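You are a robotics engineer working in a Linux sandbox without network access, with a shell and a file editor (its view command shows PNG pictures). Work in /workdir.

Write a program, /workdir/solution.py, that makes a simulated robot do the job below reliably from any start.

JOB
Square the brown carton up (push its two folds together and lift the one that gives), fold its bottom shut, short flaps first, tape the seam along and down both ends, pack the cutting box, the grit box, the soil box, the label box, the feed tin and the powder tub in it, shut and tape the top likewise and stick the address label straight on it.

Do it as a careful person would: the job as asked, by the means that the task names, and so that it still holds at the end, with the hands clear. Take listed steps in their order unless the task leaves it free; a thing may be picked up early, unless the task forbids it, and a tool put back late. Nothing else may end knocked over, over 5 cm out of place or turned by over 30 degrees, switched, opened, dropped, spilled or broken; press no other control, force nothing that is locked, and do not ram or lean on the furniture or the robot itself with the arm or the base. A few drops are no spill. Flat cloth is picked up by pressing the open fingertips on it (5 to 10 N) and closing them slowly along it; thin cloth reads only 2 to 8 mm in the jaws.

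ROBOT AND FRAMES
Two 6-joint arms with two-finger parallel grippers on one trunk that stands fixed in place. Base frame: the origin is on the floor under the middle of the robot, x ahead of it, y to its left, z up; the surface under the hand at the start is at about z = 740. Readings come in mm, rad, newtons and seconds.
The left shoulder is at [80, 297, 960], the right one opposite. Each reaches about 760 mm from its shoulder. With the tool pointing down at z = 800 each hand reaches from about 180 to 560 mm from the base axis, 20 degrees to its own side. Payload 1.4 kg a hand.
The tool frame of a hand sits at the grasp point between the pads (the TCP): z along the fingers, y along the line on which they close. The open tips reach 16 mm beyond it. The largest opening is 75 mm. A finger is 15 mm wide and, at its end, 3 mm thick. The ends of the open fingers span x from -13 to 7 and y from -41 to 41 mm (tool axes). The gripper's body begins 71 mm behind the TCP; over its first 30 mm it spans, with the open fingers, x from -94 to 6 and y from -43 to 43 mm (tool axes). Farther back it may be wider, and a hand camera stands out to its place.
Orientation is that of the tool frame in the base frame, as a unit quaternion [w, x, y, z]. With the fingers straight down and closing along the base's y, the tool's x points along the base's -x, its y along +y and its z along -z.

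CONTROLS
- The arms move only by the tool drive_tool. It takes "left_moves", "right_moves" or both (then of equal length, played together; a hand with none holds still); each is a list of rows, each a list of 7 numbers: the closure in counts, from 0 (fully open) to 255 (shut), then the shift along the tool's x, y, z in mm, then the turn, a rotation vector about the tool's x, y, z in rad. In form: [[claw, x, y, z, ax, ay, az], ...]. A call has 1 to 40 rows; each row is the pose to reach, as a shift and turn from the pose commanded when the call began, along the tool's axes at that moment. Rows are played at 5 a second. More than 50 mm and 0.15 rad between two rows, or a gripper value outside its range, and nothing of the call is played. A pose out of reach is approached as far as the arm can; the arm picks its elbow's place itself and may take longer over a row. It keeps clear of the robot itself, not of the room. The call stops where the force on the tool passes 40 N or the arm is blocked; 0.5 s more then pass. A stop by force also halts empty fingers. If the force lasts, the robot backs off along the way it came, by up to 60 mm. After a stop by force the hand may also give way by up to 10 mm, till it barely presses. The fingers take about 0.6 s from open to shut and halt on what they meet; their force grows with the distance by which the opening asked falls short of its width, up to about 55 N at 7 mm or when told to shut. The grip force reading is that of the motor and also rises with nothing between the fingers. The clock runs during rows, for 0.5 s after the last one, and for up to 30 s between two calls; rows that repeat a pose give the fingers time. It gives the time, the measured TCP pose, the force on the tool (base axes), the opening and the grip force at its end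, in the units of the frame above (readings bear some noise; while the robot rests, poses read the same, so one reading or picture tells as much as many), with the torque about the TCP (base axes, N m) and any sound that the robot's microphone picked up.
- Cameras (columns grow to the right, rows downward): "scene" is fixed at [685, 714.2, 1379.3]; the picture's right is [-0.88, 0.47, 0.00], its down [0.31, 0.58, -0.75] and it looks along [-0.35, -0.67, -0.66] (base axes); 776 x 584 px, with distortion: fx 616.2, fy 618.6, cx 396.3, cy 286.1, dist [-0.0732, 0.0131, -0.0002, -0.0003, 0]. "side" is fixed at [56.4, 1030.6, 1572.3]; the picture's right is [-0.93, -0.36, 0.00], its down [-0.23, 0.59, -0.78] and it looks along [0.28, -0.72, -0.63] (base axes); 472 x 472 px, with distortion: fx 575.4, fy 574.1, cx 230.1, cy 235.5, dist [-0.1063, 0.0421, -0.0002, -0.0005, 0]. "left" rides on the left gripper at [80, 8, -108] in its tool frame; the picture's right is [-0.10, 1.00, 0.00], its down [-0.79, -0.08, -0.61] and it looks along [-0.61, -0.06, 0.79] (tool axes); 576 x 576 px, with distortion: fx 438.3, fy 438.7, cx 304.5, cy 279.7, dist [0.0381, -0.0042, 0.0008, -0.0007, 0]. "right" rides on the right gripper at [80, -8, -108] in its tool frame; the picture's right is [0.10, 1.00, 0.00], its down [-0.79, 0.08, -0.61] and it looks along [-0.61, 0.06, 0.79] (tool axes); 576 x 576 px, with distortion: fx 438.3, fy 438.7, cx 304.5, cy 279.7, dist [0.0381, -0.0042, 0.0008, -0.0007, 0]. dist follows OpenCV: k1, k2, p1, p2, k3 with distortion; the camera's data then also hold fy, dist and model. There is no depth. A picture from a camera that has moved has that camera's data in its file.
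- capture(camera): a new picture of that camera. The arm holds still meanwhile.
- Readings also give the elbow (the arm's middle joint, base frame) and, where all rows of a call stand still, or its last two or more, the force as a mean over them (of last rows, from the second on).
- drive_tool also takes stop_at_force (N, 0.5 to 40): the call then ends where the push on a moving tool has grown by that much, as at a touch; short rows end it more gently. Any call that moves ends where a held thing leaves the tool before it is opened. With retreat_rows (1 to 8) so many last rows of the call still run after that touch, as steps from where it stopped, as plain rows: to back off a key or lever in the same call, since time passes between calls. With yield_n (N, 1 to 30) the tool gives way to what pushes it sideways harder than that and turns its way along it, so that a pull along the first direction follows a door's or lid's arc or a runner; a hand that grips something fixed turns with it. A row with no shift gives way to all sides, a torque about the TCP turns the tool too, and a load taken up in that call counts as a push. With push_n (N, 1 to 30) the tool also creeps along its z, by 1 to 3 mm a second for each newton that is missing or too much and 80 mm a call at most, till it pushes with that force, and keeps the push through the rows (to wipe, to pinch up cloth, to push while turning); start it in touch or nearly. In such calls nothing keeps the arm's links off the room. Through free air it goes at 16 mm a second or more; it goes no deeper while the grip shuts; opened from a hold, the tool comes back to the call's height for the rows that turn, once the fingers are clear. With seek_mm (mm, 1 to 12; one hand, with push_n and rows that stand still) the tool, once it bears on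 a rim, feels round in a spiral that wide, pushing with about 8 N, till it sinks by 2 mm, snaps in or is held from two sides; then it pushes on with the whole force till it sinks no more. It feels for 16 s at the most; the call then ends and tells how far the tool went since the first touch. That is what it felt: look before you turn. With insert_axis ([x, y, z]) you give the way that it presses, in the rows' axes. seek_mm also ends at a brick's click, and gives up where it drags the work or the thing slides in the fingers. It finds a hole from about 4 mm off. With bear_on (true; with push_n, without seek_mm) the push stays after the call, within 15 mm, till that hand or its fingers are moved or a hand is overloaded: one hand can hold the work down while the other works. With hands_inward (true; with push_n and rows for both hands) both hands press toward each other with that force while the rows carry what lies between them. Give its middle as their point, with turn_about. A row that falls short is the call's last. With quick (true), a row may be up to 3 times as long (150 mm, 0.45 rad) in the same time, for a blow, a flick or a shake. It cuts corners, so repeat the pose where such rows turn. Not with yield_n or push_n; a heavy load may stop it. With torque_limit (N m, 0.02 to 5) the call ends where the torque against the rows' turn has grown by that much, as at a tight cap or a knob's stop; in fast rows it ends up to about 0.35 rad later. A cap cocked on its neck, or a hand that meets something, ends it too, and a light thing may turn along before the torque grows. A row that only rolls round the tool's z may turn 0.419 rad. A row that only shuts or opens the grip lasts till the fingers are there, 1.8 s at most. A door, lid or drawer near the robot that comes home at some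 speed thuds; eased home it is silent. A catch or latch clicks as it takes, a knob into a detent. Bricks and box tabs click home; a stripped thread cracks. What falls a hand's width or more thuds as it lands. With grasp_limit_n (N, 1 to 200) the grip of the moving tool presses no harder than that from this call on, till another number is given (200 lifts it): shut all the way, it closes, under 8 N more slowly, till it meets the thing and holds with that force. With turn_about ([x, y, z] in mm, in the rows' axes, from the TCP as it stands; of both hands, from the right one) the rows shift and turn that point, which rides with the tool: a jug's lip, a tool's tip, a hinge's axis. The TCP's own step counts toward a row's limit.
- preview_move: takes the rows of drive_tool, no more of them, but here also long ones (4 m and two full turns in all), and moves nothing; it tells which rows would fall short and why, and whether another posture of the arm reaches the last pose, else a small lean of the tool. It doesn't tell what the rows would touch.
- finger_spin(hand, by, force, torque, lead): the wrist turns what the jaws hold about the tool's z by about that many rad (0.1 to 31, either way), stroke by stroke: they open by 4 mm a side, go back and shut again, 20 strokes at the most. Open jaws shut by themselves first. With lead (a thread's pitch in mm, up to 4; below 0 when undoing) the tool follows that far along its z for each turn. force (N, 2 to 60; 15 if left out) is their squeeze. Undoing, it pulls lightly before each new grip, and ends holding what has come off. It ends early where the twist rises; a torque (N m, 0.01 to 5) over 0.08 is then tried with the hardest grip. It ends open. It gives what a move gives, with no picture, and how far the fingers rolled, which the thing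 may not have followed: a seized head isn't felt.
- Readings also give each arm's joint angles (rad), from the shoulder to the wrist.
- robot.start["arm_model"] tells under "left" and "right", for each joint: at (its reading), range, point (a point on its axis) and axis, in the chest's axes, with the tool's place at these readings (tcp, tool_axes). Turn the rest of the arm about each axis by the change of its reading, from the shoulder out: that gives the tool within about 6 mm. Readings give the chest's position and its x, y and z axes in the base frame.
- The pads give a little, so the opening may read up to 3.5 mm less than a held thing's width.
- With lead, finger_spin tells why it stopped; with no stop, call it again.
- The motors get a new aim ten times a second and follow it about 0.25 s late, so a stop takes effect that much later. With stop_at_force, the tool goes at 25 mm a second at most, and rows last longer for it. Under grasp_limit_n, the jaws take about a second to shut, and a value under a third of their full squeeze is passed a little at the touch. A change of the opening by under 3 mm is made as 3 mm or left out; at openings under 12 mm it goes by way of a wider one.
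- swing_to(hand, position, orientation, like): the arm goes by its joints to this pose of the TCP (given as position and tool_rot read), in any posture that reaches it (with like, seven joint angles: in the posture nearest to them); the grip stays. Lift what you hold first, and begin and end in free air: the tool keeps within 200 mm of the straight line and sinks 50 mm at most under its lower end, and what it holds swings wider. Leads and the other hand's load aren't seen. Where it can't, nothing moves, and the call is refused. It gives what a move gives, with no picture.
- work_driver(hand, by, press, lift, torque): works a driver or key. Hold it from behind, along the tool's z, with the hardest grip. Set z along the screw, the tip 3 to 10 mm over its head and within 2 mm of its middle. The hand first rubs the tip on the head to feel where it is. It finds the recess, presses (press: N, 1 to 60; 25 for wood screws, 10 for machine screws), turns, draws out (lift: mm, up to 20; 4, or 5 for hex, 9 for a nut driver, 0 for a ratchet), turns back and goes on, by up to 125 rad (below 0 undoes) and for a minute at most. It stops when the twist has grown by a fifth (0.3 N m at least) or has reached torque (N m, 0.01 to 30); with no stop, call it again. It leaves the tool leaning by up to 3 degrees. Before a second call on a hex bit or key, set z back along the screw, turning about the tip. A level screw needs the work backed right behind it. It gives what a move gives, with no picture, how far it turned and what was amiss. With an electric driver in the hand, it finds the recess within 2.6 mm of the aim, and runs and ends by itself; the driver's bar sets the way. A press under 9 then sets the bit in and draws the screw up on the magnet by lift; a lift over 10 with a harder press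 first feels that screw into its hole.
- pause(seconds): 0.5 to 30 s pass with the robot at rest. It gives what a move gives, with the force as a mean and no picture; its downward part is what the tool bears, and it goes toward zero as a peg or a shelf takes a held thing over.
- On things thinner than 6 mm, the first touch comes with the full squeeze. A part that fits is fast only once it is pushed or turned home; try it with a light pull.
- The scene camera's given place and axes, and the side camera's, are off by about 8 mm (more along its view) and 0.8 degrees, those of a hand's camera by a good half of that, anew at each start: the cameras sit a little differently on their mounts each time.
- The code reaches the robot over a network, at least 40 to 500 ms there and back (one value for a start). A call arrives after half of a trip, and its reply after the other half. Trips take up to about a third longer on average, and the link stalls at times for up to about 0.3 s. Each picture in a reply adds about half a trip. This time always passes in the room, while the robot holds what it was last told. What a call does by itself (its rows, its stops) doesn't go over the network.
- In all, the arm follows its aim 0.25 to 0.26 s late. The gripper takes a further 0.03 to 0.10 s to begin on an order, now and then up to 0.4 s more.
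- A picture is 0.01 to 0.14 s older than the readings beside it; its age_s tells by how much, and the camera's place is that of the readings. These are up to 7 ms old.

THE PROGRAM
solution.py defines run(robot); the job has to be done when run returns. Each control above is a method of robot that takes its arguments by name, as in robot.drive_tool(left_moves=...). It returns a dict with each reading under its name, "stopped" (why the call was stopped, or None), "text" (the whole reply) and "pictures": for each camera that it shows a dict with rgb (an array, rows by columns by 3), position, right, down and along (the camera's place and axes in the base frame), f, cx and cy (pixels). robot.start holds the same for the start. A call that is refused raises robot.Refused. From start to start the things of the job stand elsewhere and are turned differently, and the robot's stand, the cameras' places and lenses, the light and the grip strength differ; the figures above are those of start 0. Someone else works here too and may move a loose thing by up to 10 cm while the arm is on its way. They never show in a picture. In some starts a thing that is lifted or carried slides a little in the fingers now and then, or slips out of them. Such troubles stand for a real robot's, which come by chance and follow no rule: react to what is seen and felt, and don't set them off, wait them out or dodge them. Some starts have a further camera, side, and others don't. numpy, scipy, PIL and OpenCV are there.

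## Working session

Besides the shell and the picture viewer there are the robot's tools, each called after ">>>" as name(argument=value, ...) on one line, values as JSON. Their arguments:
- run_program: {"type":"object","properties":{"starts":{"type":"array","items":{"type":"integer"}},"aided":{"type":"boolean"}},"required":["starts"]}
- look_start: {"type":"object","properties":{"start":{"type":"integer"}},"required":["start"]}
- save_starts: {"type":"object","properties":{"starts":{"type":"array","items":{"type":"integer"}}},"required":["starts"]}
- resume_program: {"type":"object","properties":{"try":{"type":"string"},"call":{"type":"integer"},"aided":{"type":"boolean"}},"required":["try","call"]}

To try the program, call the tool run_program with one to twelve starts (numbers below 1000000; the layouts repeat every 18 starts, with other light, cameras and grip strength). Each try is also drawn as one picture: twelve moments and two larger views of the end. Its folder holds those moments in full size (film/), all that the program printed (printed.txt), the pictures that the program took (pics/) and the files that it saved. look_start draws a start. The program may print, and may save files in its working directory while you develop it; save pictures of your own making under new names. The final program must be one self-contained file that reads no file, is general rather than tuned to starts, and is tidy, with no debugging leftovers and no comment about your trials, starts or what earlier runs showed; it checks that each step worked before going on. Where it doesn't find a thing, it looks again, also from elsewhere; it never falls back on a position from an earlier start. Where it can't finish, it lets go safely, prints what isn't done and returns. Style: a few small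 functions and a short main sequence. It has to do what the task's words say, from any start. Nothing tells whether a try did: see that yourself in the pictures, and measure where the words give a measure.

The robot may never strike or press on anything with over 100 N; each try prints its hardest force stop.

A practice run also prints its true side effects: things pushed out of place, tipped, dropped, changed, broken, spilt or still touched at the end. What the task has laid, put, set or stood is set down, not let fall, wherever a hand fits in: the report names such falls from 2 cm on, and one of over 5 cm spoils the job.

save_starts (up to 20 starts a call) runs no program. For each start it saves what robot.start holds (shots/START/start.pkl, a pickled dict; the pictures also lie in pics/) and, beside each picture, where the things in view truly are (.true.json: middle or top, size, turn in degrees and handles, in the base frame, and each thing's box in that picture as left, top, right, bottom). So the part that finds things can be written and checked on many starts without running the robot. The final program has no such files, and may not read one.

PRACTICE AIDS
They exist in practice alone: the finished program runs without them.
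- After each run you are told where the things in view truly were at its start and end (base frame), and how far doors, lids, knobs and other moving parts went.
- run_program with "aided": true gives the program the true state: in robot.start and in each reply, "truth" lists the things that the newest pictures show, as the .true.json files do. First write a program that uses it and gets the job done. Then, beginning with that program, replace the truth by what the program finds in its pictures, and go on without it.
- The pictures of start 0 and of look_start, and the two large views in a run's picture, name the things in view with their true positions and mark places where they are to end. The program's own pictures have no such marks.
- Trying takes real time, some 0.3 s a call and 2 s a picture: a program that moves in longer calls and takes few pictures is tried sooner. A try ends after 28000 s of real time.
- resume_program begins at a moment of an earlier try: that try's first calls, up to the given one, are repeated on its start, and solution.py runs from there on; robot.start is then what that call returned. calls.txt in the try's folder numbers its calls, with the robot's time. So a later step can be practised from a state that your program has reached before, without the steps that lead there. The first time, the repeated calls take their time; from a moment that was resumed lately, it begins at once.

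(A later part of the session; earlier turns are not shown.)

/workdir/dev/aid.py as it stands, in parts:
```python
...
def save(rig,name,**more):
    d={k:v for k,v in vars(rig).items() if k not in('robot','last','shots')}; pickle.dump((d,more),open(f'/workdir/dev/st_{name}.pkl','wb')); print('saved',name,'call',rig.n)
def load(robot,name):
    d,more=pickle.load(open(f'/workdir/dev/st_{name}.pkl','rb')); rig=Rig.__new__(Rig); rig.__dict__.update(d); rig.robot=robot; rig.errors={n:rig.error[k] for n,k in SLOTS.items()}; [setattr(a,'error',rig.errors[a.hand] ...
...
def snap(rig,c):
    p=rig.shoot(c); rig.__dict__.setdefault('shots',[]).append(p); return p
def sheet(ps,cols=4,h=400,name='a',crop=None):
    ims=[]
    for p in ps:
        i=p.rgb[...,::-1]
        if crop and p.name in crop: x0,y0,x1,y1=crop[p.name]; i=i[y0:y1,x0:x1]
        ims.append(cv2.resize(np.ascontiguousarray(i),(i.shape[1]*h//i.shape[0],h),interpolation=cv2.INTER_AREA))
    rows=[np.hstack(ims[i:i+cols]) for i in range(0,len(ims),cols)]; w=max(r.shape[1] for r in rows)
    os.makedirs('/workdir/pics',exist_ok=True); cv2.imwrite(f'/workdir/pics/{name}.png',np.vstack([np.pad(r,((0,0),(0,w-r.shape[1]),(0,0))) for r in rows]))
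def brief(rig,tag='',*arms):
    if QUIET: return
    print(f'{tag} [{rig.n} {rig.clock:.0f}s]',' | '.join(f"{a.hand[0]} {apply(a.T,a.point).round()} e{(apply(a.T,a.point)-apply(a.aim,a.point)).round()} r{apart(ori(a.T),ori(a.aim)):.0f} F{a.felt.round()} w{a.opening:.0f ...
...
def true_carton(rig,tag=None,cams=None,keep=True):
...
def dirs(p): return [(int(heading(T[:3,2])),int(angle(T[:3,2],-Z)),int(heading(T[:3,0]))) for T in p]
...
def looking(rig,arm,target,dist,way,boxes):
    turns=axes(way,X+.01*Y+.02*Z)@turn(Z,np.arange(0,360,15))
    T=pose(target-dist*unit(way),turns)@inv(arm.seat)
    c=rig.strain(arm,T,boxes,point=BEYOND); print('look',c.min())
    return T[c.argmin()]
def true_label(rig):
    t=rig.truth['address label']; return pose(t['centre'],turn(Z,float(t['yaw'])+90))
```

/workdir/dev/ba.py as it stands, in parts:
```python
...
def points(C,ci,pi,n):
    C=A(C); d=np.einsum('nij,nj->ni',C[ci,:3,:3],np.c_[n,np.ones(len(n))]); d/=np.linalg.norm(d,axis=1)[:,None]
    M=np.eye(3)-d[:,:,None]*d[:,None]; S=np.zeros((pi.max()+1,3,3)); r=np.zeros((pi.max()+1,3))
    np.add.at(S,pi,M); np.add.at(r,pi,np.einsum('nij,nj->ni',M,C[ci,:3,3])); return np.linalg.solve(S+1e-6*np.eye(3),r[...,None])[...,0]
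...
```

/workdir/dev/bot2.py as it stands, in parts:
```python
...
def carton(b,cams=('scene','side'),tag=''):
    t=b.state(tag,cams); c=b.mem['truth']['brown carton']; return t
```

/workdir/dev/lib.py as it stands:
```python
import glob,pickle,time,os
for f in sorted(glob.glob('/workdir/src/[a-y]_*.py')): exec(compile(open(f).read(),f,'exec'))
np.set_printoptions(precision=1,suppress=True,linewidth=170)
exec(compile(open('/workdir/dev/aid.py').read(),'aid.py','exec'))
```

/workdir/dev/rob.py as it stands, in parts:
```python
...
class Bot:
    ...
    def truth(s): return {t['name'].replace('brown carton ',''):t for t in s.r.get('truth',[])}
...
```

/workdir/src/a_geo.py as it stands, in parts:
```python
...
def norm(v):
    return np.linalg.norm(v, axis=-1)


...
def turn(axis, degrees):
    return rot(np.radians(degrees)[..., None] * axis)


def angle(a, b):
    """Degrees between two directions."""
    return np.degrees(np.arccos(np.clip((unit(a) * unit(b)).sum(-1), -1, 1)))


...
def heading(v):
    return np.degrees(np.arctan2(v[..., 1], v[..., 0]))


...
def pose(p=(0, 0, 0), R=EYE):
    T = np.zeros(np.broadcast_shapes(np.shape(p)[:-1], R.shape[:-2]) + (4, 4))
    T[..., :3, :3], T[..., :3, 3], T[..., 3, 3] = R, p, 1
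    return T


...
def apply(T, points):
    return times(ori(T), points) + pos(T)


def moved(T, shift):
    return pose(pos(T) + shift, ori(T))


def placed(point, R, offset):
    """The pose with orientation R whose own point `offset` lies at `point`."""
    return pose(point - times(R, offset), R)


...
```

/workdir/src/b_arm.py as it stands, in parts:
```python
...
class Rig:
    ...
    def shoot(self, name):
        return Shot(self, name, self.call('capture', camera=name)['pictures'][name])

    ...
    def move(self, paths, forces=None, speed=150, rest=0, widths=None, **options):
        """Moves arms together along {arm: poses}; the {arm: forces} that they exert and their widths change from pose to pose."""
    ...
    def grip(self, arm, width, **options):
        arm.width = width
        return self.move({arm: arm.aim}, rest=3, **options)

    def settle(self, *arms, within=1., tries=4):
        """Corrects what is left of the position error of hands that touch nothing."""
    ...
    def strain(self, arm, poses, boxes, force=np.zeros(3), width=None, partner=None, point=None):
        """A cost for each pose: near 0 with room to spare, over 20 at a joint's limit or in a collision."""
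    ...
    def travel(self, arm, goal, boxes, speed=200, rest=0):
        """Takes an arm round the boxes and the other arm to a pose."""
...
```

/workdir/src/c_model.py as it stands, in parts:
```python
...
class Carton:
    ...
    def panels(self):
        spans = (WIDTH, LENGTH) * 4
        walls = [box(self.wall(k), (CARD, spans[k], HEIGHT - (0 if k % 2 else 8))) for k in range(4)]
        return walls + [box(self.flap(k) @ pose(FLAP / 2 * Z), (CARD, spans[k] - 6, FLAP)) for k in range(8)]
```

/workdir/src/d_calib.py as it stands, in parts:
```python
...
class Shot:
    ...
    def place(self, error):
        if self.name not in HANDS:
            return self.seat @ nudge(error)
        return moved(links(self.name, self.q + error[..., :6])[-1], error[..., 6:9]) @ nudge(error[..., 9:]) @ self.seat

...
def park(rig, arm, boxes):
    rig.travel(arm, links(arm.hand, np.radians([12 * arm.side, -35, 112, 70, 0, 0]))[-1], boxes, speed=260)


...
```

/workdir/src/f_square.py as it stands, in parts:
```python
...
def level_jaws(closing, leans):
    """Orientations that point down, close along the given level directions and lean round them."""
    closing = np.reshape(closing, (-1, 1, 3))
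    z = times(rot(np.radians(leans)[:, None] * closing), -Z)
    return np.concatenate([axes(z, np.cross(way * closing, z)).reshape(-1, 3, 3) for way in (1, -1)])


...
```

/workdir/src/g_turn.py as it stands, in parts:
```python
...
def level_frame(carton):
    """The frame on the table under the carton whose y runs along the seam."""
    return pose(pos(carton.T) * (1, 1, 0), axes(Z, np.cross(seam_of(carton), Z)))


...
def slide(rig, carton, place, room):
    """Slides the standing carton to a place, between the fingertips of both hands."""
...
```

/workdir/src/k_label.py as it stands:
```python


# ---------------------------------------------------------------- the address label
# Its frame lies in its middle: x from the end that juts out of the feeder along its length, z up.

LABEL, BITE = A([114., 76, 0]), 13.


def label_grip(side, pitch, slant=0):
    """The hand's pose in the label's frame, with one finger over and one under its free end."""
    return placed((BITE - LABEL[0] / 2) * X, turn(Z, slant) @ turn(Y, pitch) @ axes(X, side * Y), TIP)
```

```bash
cd /workdir; cat > dev/exp.py <<'E'
from lib import *
REPLAY=False
def run(robot):
    rig,m=load(robot,'tolabel'); rig.shots=[]; rig.hush=False; c=m.c; room=m.room; l,r=rig.arms
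    for a in rig.arms: a.seat=rig.shoot(a.hand).seat
    c=slide(rig,c,pose((400,40,0),turn(Z,10)),room); c=true_carton(rig,'slid',keep=False); boxes=room+c.panels()
    L=true_label(rig); at=L@label_grip(1,16)
    rig.travel(l,looking(rig,l,pos(L)-50*X,260,A([.25,-1,-.62]),boxes),boxes)
    r.width,r.point=20,TIP
    rig.travel(r,moved(at,-35*L[:3,0]),boxes); rig.settle(r); brief(rig,'before')
    save(rig,'atlabel',c=c,room=room,L=L)
    rig.move({r:at},speed=40); rig.settle(r); brief(rig,'in'); snap(rig,'left'); print(rig.truth['address label'])
    rig.grip(r,0); brief(rig,'pinched'); snap(rig,'left'); print(rig.truth['address label'])
    for d in ((-5,0,12),(-20,0,30),(-50,0,55),(-90,0,80)):
        rig.move({r:moved(at,ori(L)@d)},speed=40); brief(rig,str(d)); snap(rig,'left'); print(rig.truth['address label'])
    snap(rig,'right'); snap(rig,'scene')
    save(rig,'haslabel',c=c,room=room,L=L)
    sheet(rig.shots,cols=4,h=400,crop={'scene':(80,60,380,360),'left':(120,0,480,360)})
E
rm -f dev/log* pics/a.png
```

```text
(no output)
```

>>> resume_program(try="083_start0", call=499, aided=true)

```text
start 0: the program ran to its end; ended at 741 s after 38 calls; force stops 0; side effects: none; picture: runs/085_start0/film.png
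truly, at the start (base frame, mm): brown carton middle [429.0, 21.0, 742.0], turned -90.0 degrees; cutting box middle [272.0, 385.0, 760.0], turned 95.0 degrees; brown carton inside top [384.0, 21.0, 828.0], turned -90.0 degrees; grit box middle [316.0, 240.0, 759.0], turned 174.0 degrees; soil box middle [412.0, 363.0, 760.0], turned -18.0 degrees; label box middle [443.0, 209.0, 752.0], turned 26.0 degrees; feed tin middle [526.0, 367.0, 759.0], turned 14.0 degrees; powder tub middle [561.0, 184.0, 760.0], turned 93.0 degrees; address label middle [611.0, -191.0, 815.0], turned -98.0 degrees; brown carton front bottom flap middle [335.0, 22.0, 742.0], turned to 0.0 degrees (shut 90.0, open 0.0); brown carton left bottom flap middle [339.0, 57.0, 749.0], turned to 0.0 degrees (shut 90.0, open 0.0); brown carton back bottom flap middle [334.0, -148.0, 752.0], turned to 0.0 degrees (shut 90.0, open 0.0); brown carton left wall middle [429.0, 56.0, 749.0], turned to 2.0 degrees (shut 90.0, open 0.0); brown carton back wall middle [428.0, -149.0, 752.0], turned to 178.0 degrees (shut 90.0, open 0.0); brown carton left top flap middle [519.0, 56.0, 749.0], turned to 0.0 degrees (shut 90.0, open 0.0); brown carton front top flap middle [523.0, 21.0, 742.0], turned to 0.0 degrees (shut 90.0, open 0.0)
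truly, at the end (base frame, mm): brown carton middle [462.0, 55.0, 792.0], turned -76.0 degrees; address label middle [611.0, -191.0, 815.0], turned -98.0 degrees; brown carton right wall middle [406.0, -84.0, 792.0], turned to 90.2 degrees (shut 90.0, open 0.0); brown carton right top flap middle [396.0, -42.0, 839.0], turned to 90.0 degrees (shut 90.0, open 0.0); brown carton front top flap middle [420.0, 45.0, 843.0], turned to 90.2 degrees (shut 90.0, open 0.0); label feeder middle [637.0, -194.0, 777.0], turned -98.0 degrees; brown carton back top flap middle [335.0, 25.0, 843.0], turned to 90.1 degrees (shut 90.0, open 0.0); brown carton left top flap middle [359.0, 111.0, 839.0], turned to 90.0 degrees (shut 90.0, open 0.0); brown carton back wall middle [293.0, 15.0, 792.0], turned to 89.8 degrees (shut 90.0, open 0.0); leaflet middle [712.0, 126.0, 873.0], turned -89.0 degrees; green tape gun middle [392.0, -447.0, 769.0], turned 18.0 degrees; brown carton left wall middle [349.0, 153.0, 792.0], turned to 90.2 degrees (shut 90.0, open 0.0)
truly, parts that move: brown carton front bottom flap turns from 90 (shut) to 0 (open) degrees: 0 at the start, 0 to 0 on the way, 0 at the end; brown carton left bottom flap turns from 90 (shut) to 0 (open) degrees: 0 at the start, 0 to 0 on the way, 0 at the end; brown carton back bottom flap turns from 90 (shut) to 0 (open) degrees: 0 at the start, 0 to 0 on the way, 0 at the end; brown carton left wall turns from 90 (shut) to 0 (open) degrees: 2 at the start, 2 to 90.2 on the way, 90.2 at the end; brown carton back wall turns from 90 (shut) to 0 (open) degrees: 178 at the start, 89.8 to 178 on the way, 89.8 at the end; brown carton left top flap turns from 90 (shut) to 0 (open) degrees: 0 at the start, 0 to 90 on the way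, 90 at the end; brown carton front top flap turns from 90 (shut) to 0 (open) degrees: 0 at the start, 0 to 90.3 on the way, 90.2 at the end; brown carton back top flap turns from 90 (shut) to 0 (open) degrees: 90.2 at the start, 90.1 to 90.2 on the way, 90.1 at the end
```

```bash
cd /workdir; cat dev/log*.txt
```

```text
tape 104002_0 replays 0
   end left 0.8 [(-61, 60, 124), (-61, 60, 124), (-61, 60, 124)]
   end right 2.1 [(95, 64, -138), (95, 64, -138), (95, 64, -138)]
slid [513 711s] at [378.  35. 792.] x [ 23. -97.   0.] z [   0.   -0. -100.] corner 90 [90. 90. 90. 90. 90. 90. 90. 90.]
look 0.8695602818760221
before [519 726s] l [ 532. -105.  883.] e[ 2. -2.  4.] r1 F[-2.  1.  0.] w0 | r [ 537. -179.  830.] e[ 5.  1. 15.] r4 F[1. 1. 6.] w20
saved atlabel call 519
in [524 732s] l [ 532. -105.  883.] e[ 2. -2.  4.] r1 F[-2.  1. -0.] w0 | r [ 571. -182.  828.] e[ 3.  3. 13.] r3 F[-2. -0.  5.] w20
{'name': 'address label', 'centre': [611.0, -191.0, 815.0], 'size': [76.0, 114.0, 0.0], 'yaw': -98.0, 'tilt': 0, 'foot_top_z': [814.0, 816.0], 'n': 525}
pinched [526 734s] l [ 531. -105.  883.] e[ 2. -2.  4.] r1 F[-2.  1.  2.] w0 | r [ 571. -182.  828.] e[ 3.  2. 13.] r3 F[-1.  1.  5.] w0
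{'name': 'address label', 'centre': [611.0, -191.0, 815.0], 'size': [76.0, 114.0, 0.0], 'yaw': -98.0, 'tilt': 0, 'foot_top_z': [814.0, 816.0], 'n': 527}
(-5, 0, 12) [528 735s] l [ 531. -105.  883.] e[ 2. -3.  4.] r1 F[-0.  2.  1.] w0 | r [ 563. -189.  827.] e[ 1. -5.  0.] r2 F[ 1.  1. -2.] w0
{'name': 'address label', 'centre': [611.0, -191.0, 815.0], 'size': [76.0, 114.0, 0.0], 'yaw': -98.0, 'tilt': 0, 'foot_top_z': [814.0, 816.0], 'n': 529}
(-20, 0, 30) [530 736s] l [ 531. -105.  883.] e[ 2. -3.  4.] r1 F[-0.  1.  1.] w0 | r [ 546. -190.  835.] e[ -1.  -8. -10.] r3 F[ 1. -1. -2.] w0
{'name': 'address label', 'centre': [611.0, -191.0, 815.0], 'size': [76.0, 114.0, 0.0], 'yaw': -98.0, 'tilt': 0, 'foot_top_z': [814.0, 816.0], 'n': 531}
(-50, 0, 55) [532 738s] l [ 531. -105.  883.] e[ 2. -3.  4.] r1 F[-1.  0.  1.] w0 | r [ 516. -184.  861.] e[-2. -6. -9.] r2 F[ 2.  0. -2.] w0
{'name': 'address label', 'centre': [611.0, -191.0, 815.0], 'size': [76.0, 114.0, 0.0], 'yaw': -98.0, 'tilt': 0, 'foot_top_z': [814.0, 816.0], 'n': 533}
(-90, 0, 80) [534 740s] l [ 531. -105.  883.] e[ 2. -3.  3.] r1 F[-1.  1.  0.] w0 | r [ 476. -175.  889.] e[-3. -3. -6.] r1 F[ 2.  0. -2.] w0
{'name': 'address label', 'centre': [611.0, -191.0, 815.0], 'size': [76.0, 114.0, 0.0], 'yaw': -98.0, 'tilt': 0, 'foot_top_z': [814.0, 816.0], 'n': 535}
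saved haslabel call 537
```

View /workdir/pics/a.png

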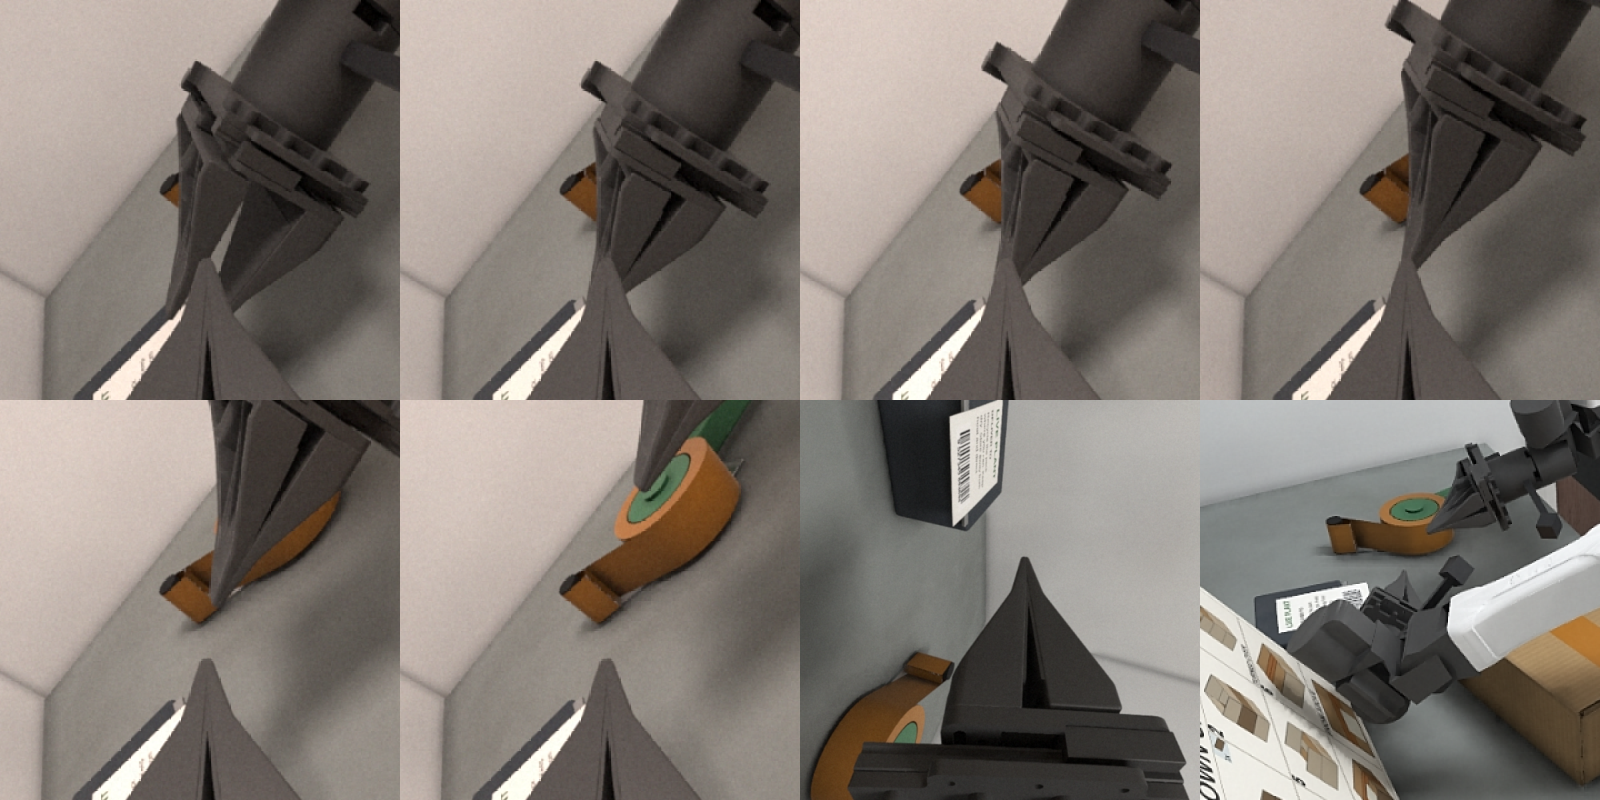

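```bash
cd /workdir; cat > dev/exp.py <<'E'
from lib import *
REPLAY=False
def run(robot):
    rig,m=load(robot,'atlabel'); rig.shots=[]; rig.hush=False; c=m.c; room=m.room; l,r=rig.arms; L=m.L; boxes=room+c.panels()
    at=L@label_grip(1,27); print(rig.strain(r,A([at,moved(at,-35*L[:3,0])]),[b for b in boxes if norm(pos(b.T)-pos(L))>60]))
    rig.move({r:moved(at,-35*L[:3,0]+40*Z)}); rig.move({r:moved(at,-35*L[:3,0])}); rig.settle(r); brief(rig,'before')
    l.width=75
    rig.travel(l,looking(rig,l,pos(L)-60*X+30*Z,330,A([.1,-1,-.5]),boxes),boxes)
    rig.move({r:at},speed=40); rig.settle(r); brief(rig,'in'); snap(rig,'left'); print(rig.truth['address label'])
    rig.grip(r,0); brief(rig,'pinched'); snap(rig,'left'); print(rig.truth['address label'])
    for d in ((-5,0,12),(-20,0,30),(-50,0,55),(-70,0,90)):
        rig.move({r:moved(at,ori(L)@d)},speed=40); brief(rig,str(d),r); snap(rig,'left'); print(rig.truth['address label'])
    snap(rig,'right'); snap(rig,'scene')
    save(rig,'haslabel',c=c,room=room,L=L)
    sheet(rig.shots,cols=4,h=400,crop={'scene':(80,60,380,360),'left':(120,60,480,420)})
E
rm -f dev/log* pics/a.png
```

```text
(no output)
```

>>> resume_program(try="085_start0", call=519, aided=true)

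```text
start 0: the program ran to its end; ended at 748 s after 21 calls; force stops 0; side effects: pk label is still touched; picture: runs/086_start0/film.png
truly, at the start (base frame, mm): brown carton middle [429.0, 21.0, 742.0], turned -90.0 degrees; cutting box middle [272.0, 385.0, 760.0], turned 95.0 degrees; brown carton inside top [384.0, 21.0, 828.0], turned -90.0 degrees; grit box middle [316.0, 240.0, 759.0], turned 174.0 degrees; soil box middle [412.0, 363.0, 760.0], turned -18.0 degrees; label box middle [443.0, 209.0, 752.0], turned 26.0 degrees; feed tin middle [526.0, 367.0, 759.0], turned 14.0 degrees; powder tub middle [561.0, 184.0, 760.0], turned 93.0 degrees; address label middle [611.0, -191.0, 815.0], turned -98.0 degrees; brown carton front bottom flap middle [335.0, 22.0, 742.0], turned to 0.0 degrees (shut 90.0, open 0.0); brown carton left bottom flap middle [339.0, 57.0, 749.0], turned to 0.0 degrees (shut 90.0, open 0.0); brown carton back bottom flap middle [334.0, -148.0, 752.0], turned to 0.0 degrees (shut 90.0, open 0.0); brown carton left wall middle [429.0, 56.0, 749.0], turned to 2.0 degrees (shut 90.0, open 0.0); brown carton back wall middle [428.0, -149.0, 752.0], turned to 178.0 degrees (shut 90.0, open 0.0); brown carton left top flap middle [519.0, 56.0, 749.0], turned to 0.0 degrees (shut 90.0, open 0.0); brown carton front top flap middle [523.0, 21.0, 742.0], turned to 0.0 degrees (shut 90.0, open 0.0)
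truly, at the end (base frame, mm): brown carton middle [462.0, 55.0, 792.0], turned -77.0 degrees; address label middle [530.0, -183.0, 874.0], turned -98.0 degrees; brown carton front top flap middle [420.0, 45.0, 843.0], turned to 90.2 degrees (shut 90.0, open 0.0); brown carton right top flap middle [396.0, -42.0, 839.0], turned to 90.0 degrees (shut 90.0, open 0.0); brown carton right wall middle [406.0, -84.0, 792.0], turned to 90.2 degrees (shut 90.0, open 0.0); label feeder middle [636.0, -194.0, 777.0], turned -98.0 degrees; brown carton back top flap middle [335.0, 25.0, 843.0], turned to 90.1 degrees (shut 90.0, open 0.0); brown carton left top flap middle [359.0, 111.0, 839.0], turned to 90.0 degrees (shut 90.0, open 0.0); leaflet middle [712.0, 126.0, 873.0], turned -89.0 degrees; brown carton back wall middle [293.0, 15.0, 792.0], turned to 89.8 degrees (shut 90.0, open 0.0); brown carton left wall middle [349.0, 153.0, 792.0], turned to 90.2 degrees (shut 90.0, open 0.0); green tape gun middle [392.0, -447.0, 769.0], turned 18.0 degrees
truly, parts that move: brown carton front bottom flap turns from 90 (shut) to 0 (open) degrees: 0 at the start, 0 to 0 on the way, 0 at the end; brown carton left bottom flap turns from 90 (shut) to 0 (open) degrees: 0 at the start, 0 to 0 on the way, 0 at the end; brown carton back bottom flap turns from 90 (shut) to 0 (open) degrees: 0 at the start, 0 to 0 on the way, 0 at the end; brown carton left wall turns from 90 (shut) to 0 (open) degrees: 2 at the start, 2 to 90.2 on the way, 90.2 at the end; brown carton back wall turns from 90 (shut) to 0 (open) degrees: 178 at the start, 89.8 to 178 on the way, 89.8 at the end; brown carton left top flap turns from 90 (shut) to 0 (open) degrees: 0 at the start, 0 to 90 on the way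, 90 at the end; brown carton front top flap turns from 90 (shut) to 0 (open) degrees: 0 at the start, 0 to 90.3 on the way, 90.2 at the end; brown carton back top flap turns from 90 (shut) to 0 (open) degrees: 90.2 at the start, 90.1 to 90.2 on the way, 90.1 at the end
```

```bash
cd /workdir; cat dev/log*.txt
```

```text
tape 104200_0 replays 0
[ 4.4 22.7]
before [525 733s] l [ 531. -105.  883.] e[ 2. -2.  4.] r1 F[-1.  0.  1.] w0 | r [ 533. -180.  814.] e[-0. -0. -1.] r0 F[-0.  1. -1.] w20
look 0.0
in [527 740s] l [536. -23. 910.] e[-2. -0. -7.] r1 F[ 5. -2.  1.] w74 | r [ 568. -185.  815.] e[ 1. -0.  0.] r0 F[-2. -0.  2.] w20
{'name': 'address label', 'centre': [611.0, -191.0, 815.0], 'size': [76.0, 114.0, 0.0], 'yaw': -98.0, 'tilt': 0, 'foot_top_z': [814.0, 816.0], 'n': 528}
pinched [529 741s] l [535. -23. 909.] e[-2. -0. -8.] r1 F[ 4. -3.  0.] w74 | r [ 573. -184.  823.] e[6. 1. 8.] r2 F[-2.  0.  2.] w0
{'name': 'address label', 'centre': [616.0, -190.0, 823.0], 'size': [76.0, 114.0, 0.0], 'yaw': -97.0, 'tilt': 0, 'foot_top_z': [815.0, 831.0], 'n': 530}
(-5, 0, 12) [531 743s] r [ 563. -186.  825.] e[ 0. -2. -2.] r0 F[ 0. -2. -2.] w0
{'name': 'address label', 'centre': [606.0, -194.0, 823.0], 'size': [76.0, 114.0, 0.0], 'yaw': -98.0, 'tilt': 0, 'foot_top_z': [815.0, 832.0], 'n': 532}
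(-20, 0, 30) [533 744s] r [ 548. -183.  844.] e[ 0. -1. -1.] r0 F[ 3. -0. -2.] w0
{'name': 'address label', 'centre': [589.0, -191.0, 832.0], 'size': [76.0, 114.0, 0.0], 'yaw': -98.0, 'tilt': 18, 'foot_top_z': [815.0, 850.0], 'n': 534}
(-50, 0, 55) [535 746s] r [ 517. -179.  867.] e[-1. -1. -3.] r0 F[ 3.  0. -2.] w0
{'name': 'address label', 'centre': [553.0, -185.0, 844.0], 'size': [76.0, 114.0, 0.0], 'yaw': -98.0, 'tilt': 32, 'foot_top_z': [815.0, 872.0], 'n': 536}
(-70, 0, 90) [537 748s] r [ 498. -177.  903.] e[-0. -2. -2.] r0 F[ 2. -1. -2.] w0
{'name': 'address label', 'centre': [530.0, -183.0, 874.0], 'size': [76.0, 114.0, 0.0], 'yaw': -98.0, 'tilt': 39, 'foot_top_z': [841.0, 907.0], 'n': 538}
saved haslabel call 540
```

View /workdir/pics/a.png

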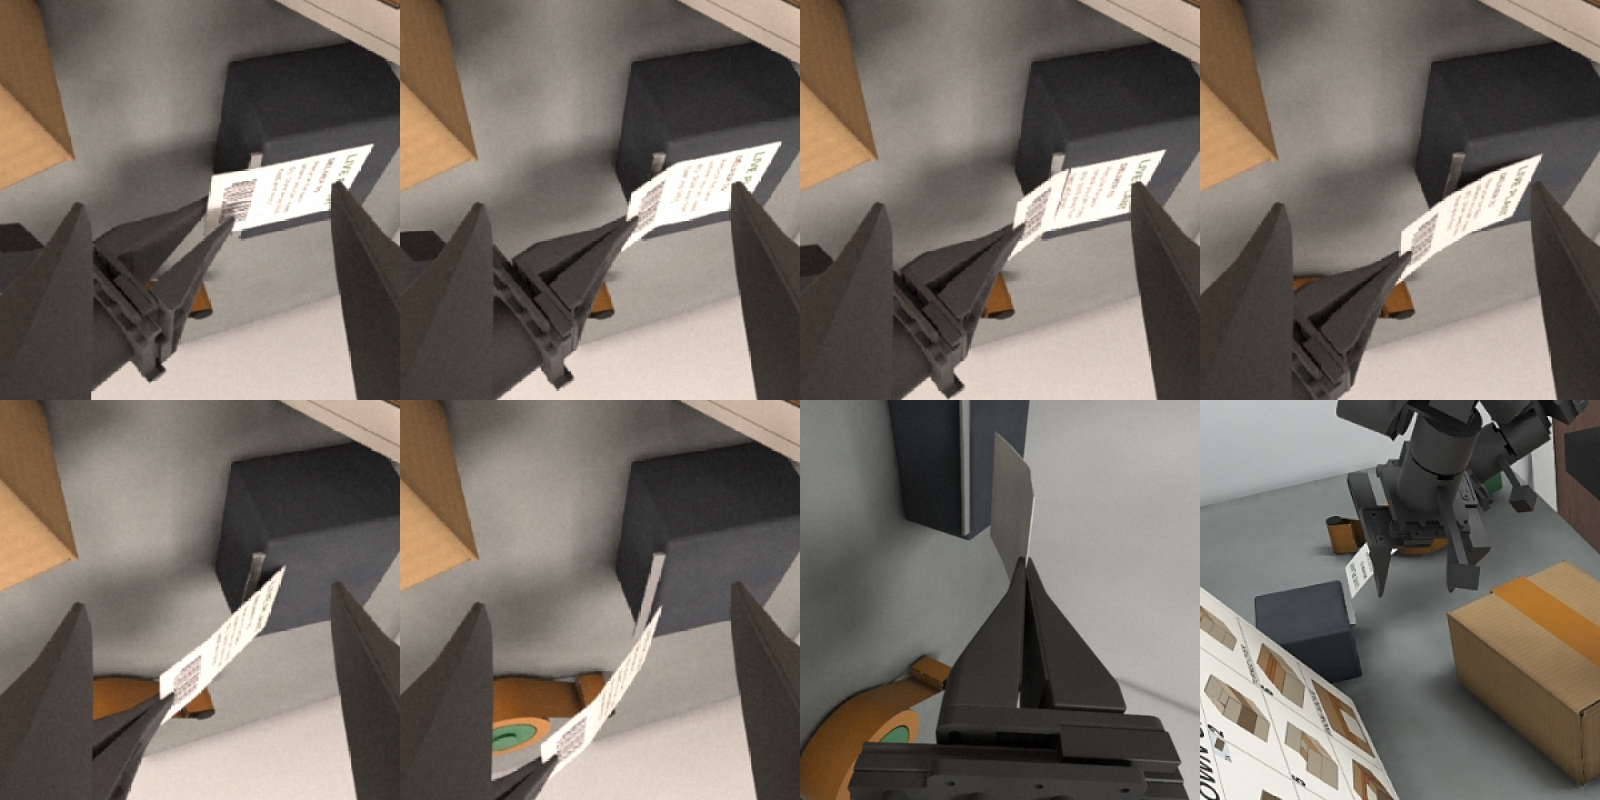

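```bash
cd /workdir; cat >> src/k_label.py <<'E'


def laying_path(place):
    """The hand's poses that let the label's drooping end touch first and then lower the rest."""
    plan = ((10, 60, 14), (9, 38, 14), (2, 22, 22), (0, 9, 30))
    return A([place @ pose((run, 0, rise)) @ label_grip(1, pitch) for run, rise, pitch in plan])


def dab(rig, arm, R, points, stay=False):
    """Presses the fingertips on each of the points."""
    path = placed(np.repeat(points, 3, 0) + np.tile([8, 0, 8], len(points))[:, None] * Z, R, TIP)
    forces = np.tile([0, -7, 0], len(points))[:, None] * Z
    rig.move({arm: path[:len(path) - stay]}, {arm: forces[:len(path) - stay]}, speed=60)


def stick_label(rig, place, carton, room):
    left, right = rig.arms
    path, boxes = laying_path(place), room + carton.panels()
    rig.travel(right, path[0], boxes, speed=120)
    rig.settle(right); brief(rig, 'over', right); seen()  # DEV
    for T in path[1:]:
        rig.move({right: T}, speed=30); rig.settle(right, tries=2); brief(rig, 'lay', right); seen()  # DEV
    spots = apply(place, np.arange(47, -48, -15.6)[:, None] * X)
    turns = level_jaws(place[:3, 1], np.arange(-40, 41, 10))
    left.width, left.point = 38, TIP
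    costs = sum(rig.strain(left, placed(p, turns, TIP), boxes, -7 * Z) for p in spots[[0, 3]]) + (angle(turns[:, :, 2], -Z) / 20) ** 2
    R = turns[costs.argmin()]; print('dab', costs.min(), dirs([R]))  # DEV
    rig.travel(left, placed(spots[0] + 25 * Z, R, TIP), boxes)
    dab(rig, left, R, spots[:4], stay=True); brief(rig, 'dabbed'); seen()  # DEV
    up = moved(path[-1], 3 * Z)
    rig.move({right: up}, widths={right: 8}, rest=3); seen()  # DEV
    for d in (10, 25, 60):
        rig.move({right: moved(up, -d * place[:3, 0] + max(0, d - 25) * Z)}, speed=30); brief(rig, 'out'); seen()  # DEV
    park(rig, right, boxes)
    dab(rig, left, R, spots[3:])
    rig.move({left: moved(left.aim, 50 * Z)})
E
cat > dev/exp.py <<'E'
from lib import *
import lib
REPLAY=False
def run(robot):
    rig,m=load(robot,'haslabel'); rig.shots=[]; rig.hush=False; c=m.c; room=m.room; l,r=rig.arms; L=m.L; boxes=room+c.panels()
    F=level_frame(c); place=pose(apply(F,(43,0,0))*(1,1,0)+(c.T[2,3]+TOP)*Z,ori(F)@turn(Z,90.))
    print(place, rig.strain(r,laying_path(place),boxes,partner=False))
    def seen():
        snap(rig,'scene'); t=rig.truth['address label']; print('     label',t['n']==rig.n,apply(inv(place),t['centre']).round(),t['yaw']+90-heading(place[:3,0]).round(),t['tilt'],t['foot_top_z'])
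    lib.seen=seen
    park(rig,l,boxes)
    rig.move({r:moved(r.aim,70*Z)})
    r.load=[(0,0,60,40),(0,0,95,40)]
    rig.travel(r,moved(laying_path(place)[0],40*Z),boxes,speed=120); r.load=[]
    stick_label(rig,place,c,room); park(rig,l,boxes); seen()
    rig.travel(r,looking(rig,r,pos(place),200,A([.2,.5,-1]),boxes),boxes); rig.grip(r,75); snap(rig,'right')
    true_carton(rig,'end',keep=False)
    sheet(rig.shots,cols=4,h=330,crop={'scene':(190,100,470,330)})
E
rm -f dev/log* pics/a.png
```

```text
(no output)
```

>>> resume_program(try="086_start0", call=540, aided=true)

```text
start 0: the program ran to its end; ended at 814 s after 42 calls; force stops 0; side effects: none; picture: runs/087_start0/film.png
truly, at the start (base frame, mm): brown carton middle [429.0, 21.0, 742.0], turned -90.0 degrees; cutting box middle [272.0, 385.0, 760.0], turned 95.0 degrees; brown carton inside top [384.0, 21.0, 828.0], turned -90.0 degrees; grit box middle [316.0, 240.0, 759.0], turned 174.0 degrees; soil box middle [412.0, 363.0, 760.0], turned -18.0 degrees; label box middle [443.0, 209.0, 752.0], turned 26.0 degrees; feed tin middle [526.0, 367.0, 759.0], turned 14.0 degrees; powder tub middle [561.0, 184.0, 760.0], turned 93.0 degrees; address label middle [611.0, -191.0, 815.0], turned -98.0 degrees; brown carton front bottom flap middle [335.0, 22.0, 742.0], turned to 0.0 degrees (shut 90.0, open 0.0); brown carton left bottom flap middle [339.0, 57.0, 749.0], turned to 0.0 degrees (shut 90.0, open 0.0); brown carton back bottom flap middle [334.0, -148.0, 752.0], turned to 0.0 degrees (shut 90.0, open 0.0); brown carton left wall middle [429.0, 56.0, 749.0], turned to 2.0 degrees (shut 90.0, open 0.0); brown carton back wall middle [428.0, -149.0, 752.0],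 turned to 178.0 degrees (shut 90.0, open 0.0); brown carton left top flap middle [519.0, 56.0, 749.0], turned to 0.0 degrees (shut 90.0, open 0.0); brown carton front top flap middle [523.0, 21.0, 742.0], turned to 0.0 degrees (shut 90.0, open 0.0)
truly, at the end (base frame, mm): brown carton middle [463.0, 55.0, 792.0], turned -76.0 degrees; address label middle [412.0, 45.0, 845.0], turned 14.0 degrees; brown carton front top flap middle [421.0, 44.0, 843.0], turned to 90.2 degrees (shut 90.0, open 0.0); brown carton right top flap middle [397.0, -42.0, 839.0], turned to 89.9 degrees (shut 90.0, open 0.0); brown carton back top flap middle [336.0, 24.0, 843.0], turned to 90.0 degrees (shut 90.0, open 0.0); brown carton left top flap middle [359.0, 111.0, 839.0], turned to 89.9 degrees (shut 90.0, open 0.0); brown carton right wall middle [407.0, -84.0, 792.0], turned to 90.2 degrees (shut 90.0, open 0.0); brown carton back wall middle [294.0, 14.0, 792.0], turned to 89.8 degrees (shut 90.0, open 0.0); brown carton left wall middle [349.0, 153.0, 792.0], turned to 90.2 degrees (shut 90.0, open 0.0); leaflet middle [712.0, 126.0, 873.0], turned -89.0 degrees; label feeder middle [636.0, -194.0, 777.0], turned -98.0 degrees
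truly, parts that move: brown carton front bottom flap turns from 90 (shut) to 0 (open) degrees: 0 at the start, 0 to 0 on the way, 0 at the end; brown carton left bottom flap turns from 90 (shut) to 0 (open) degrees: 0 at the start, 0 to 0 on the way, 0 at the end; brown carton back bottom flap turns from 90 (shut) to 0 (open) degrees: 0 at the start, 0 to 0 on the way, 0 at the end; brown carton left wall turns from 90 (shut) to 0 (open) degrees: 2 at the start, 2 to 90.2 on the way, 90.2 at the end; brown carton back wall turns from 90 (shut) to 0 (open) degrees: 178 at the start, 89.8 to 178 on the way, 89.8 at the end; brown carton left top flap turns from 90 (shut) to 0 (open) degrees: 0 at the start, 0 to 90 on the way, 89.9 at the end; brown carton front top flap turns from 90 (shut) to 0 (open) degrees: 0 at the start, 0 to 90.2 on the way, 90.2 at the end; brown carton right top flap turns from 90 (shut) to 0 (open) degrees: 90 at the start, 89.9 to 90 on the way, 89.9 at the end
```

```bash
cd /workdir; cat dev/log*.txt
```

```text
tape 104353_6850 replays 0
[[ -0.2  -1.    0.  419.3]
 [  1.   -0.2   0.   44.8]
 [  0.    0.    1.  844.6]
 [  0.    0.    0.    1. ]] [0.1 0.1 0.  0. ]
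over [548 764s] r [429.  11. 904.] e[ 1. -1. -0.] r0 F[-1.  1. -1.] w0
     label True [ 8.  7. 35.] 0.0 30 [855.0, 906.0]
lay [552 768s] r [426.  10. 883.] e[-1. -1. -0.] r2 F[-1. -0.  1.] w0
     label True [ 9.  8. 19.] 0.0 23 [845.0, 884.0]
lay [556 772s] r [429.   3. 867.] e[ 0. -1.  0.] r0 F[-2.  0. -1.] w0
     label True [ 4.  7. 12.] 0.0 13 [845.0, 870.0]
lay [560 776s] r [428.   4. 859.] e[-2.  2.  5.] r1 F[-4. -1.  2.] w0
     label True [4. 7. 9.] 0.0 0 [845.0, 864.0]
dab 0.2526332717051975 [(-76, 10, 103)]
dabbed [563 785s] l [417.  45. 847.] e[-2.  0.  3.] r0 F[0. 2. 8.] w38 | r [428.   4. 859.] e[-1.  2.  5.] r1 F[-0. -1.  3.] w0
     label True [5. 6. 9.] 0.0 0 [845.0, 864.0]
     label True [3. 7. 3.] 0.0 0 [845.0, 852.0]
out [567 788s] l [417.  45. 847.] e[-2.  0.  3.] r0 F[-1.  1. 10.] w38 | r [432. -10. 852.] e[ 0. -2. -4.] r1 F[-8. -0.  0.] w8
     label True [3. 7. 2.] 0.0 0 [845.0, 850.0]
out [569 789s] l [417.  45. 847.] e[-2.  0.  3.] r0 F[ 1.  2. 10.] w38 | r [435. -22. 856.] e[-1.  0. -1.] r1 F[-4. -0.  0.] w8
     label True [2. 7. 2.] 0.0 0 [845.0, 850.0]
out [571 792s] l [417.  45. 847.] e[-2.  0.  3.] r0 F[-1.  1. 10.] w38 | r [442. -58. 885.] e[-2. -1. -7.] r1 F[ 1.  0. -2.] w8
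     label True [2. 7. 2.] 0.0 0 [845.0, 849.0]
     label True [2. 7. 0.] 0.0 0 [845.0, 845.0]
look 0.0
end [582 813s] at [378.  34. 792.] x [ 24. -97.  -0.] z [   0.    0. -100.] corner 90 [90. 90. 90. 90. 90. 90. 90. 90.]
```

View /workdir/pics/a.png

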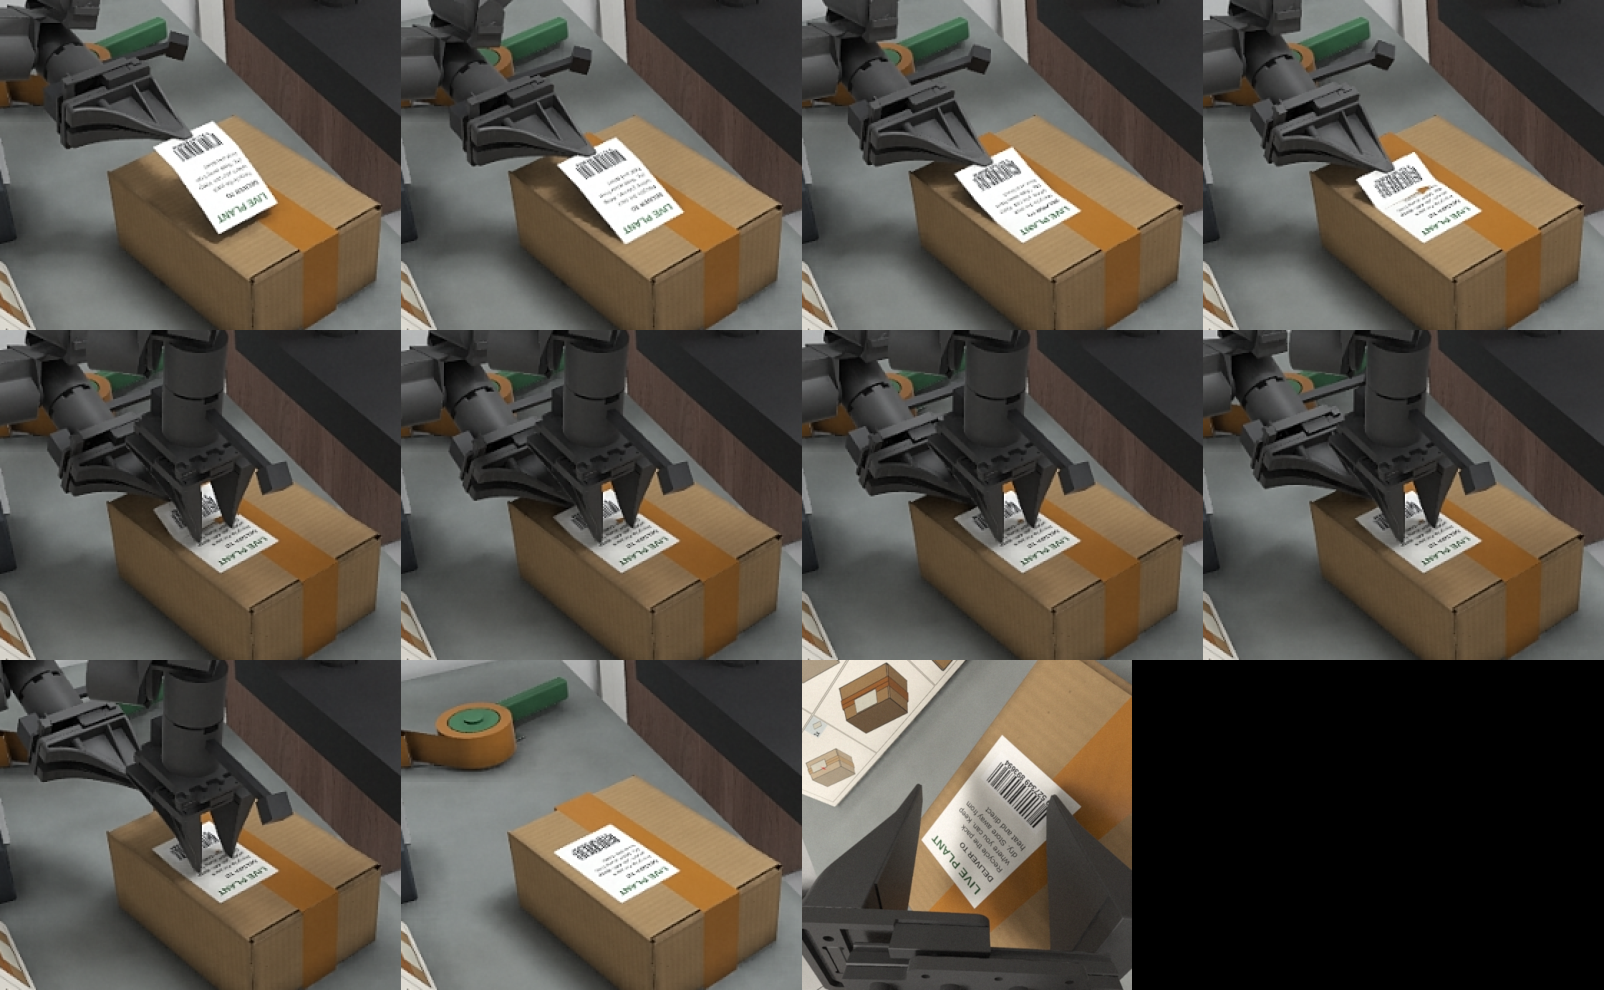

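```bash
cd /workdir; python3 - <<'E'
import cv2,glob,numpy as np
ims=[]
for i in range(18):
    f=glob.glob(f'shots/{i}/pics/*scene.png')[0]; im=cv2.imread(f); print(i,im.shape,len(glob.glob(f'shots/{i}/pics/*.png')),end='; ')
    im=cv2.resize(im,(388,292),interpolation=cv2.INTER_AREA); cv2.putText(im,str(i),(5,20),0,.7,(0,0,255),2); ims.append(im)
ims+= [0*ims[0]]*2
cv2.imwrite('pics/a.png',np.vstack([np.hstack(ims[i:i+5]) for i in range(0,20,5)]))
E
```

```text
0 (584, 776, 3) 4; 1 (584, 776, 3) 4; 2 (584, 776, 3) 4; 3 (584, 776, 3) 4; 4 (584, 776, 3) 4; 5 (584, 776, 3) 4; 6 (584, 776, 3) 4; 7 (584, 776, 3) 4; 8 (584, 776, 3) 4; 9 (584, 776, 3) 4; 10 (584, 776, 3) 4; 11 (584, 776, 3) 4; 12 (584, 776, 3) 4; 13 (584, 776, 3) 4; 14 (584, 776, 3) 4; 15 (584, 776, 3) 4; 16 (584, 776, 3) 4; 17 (584, 776, 3) 4; 
```

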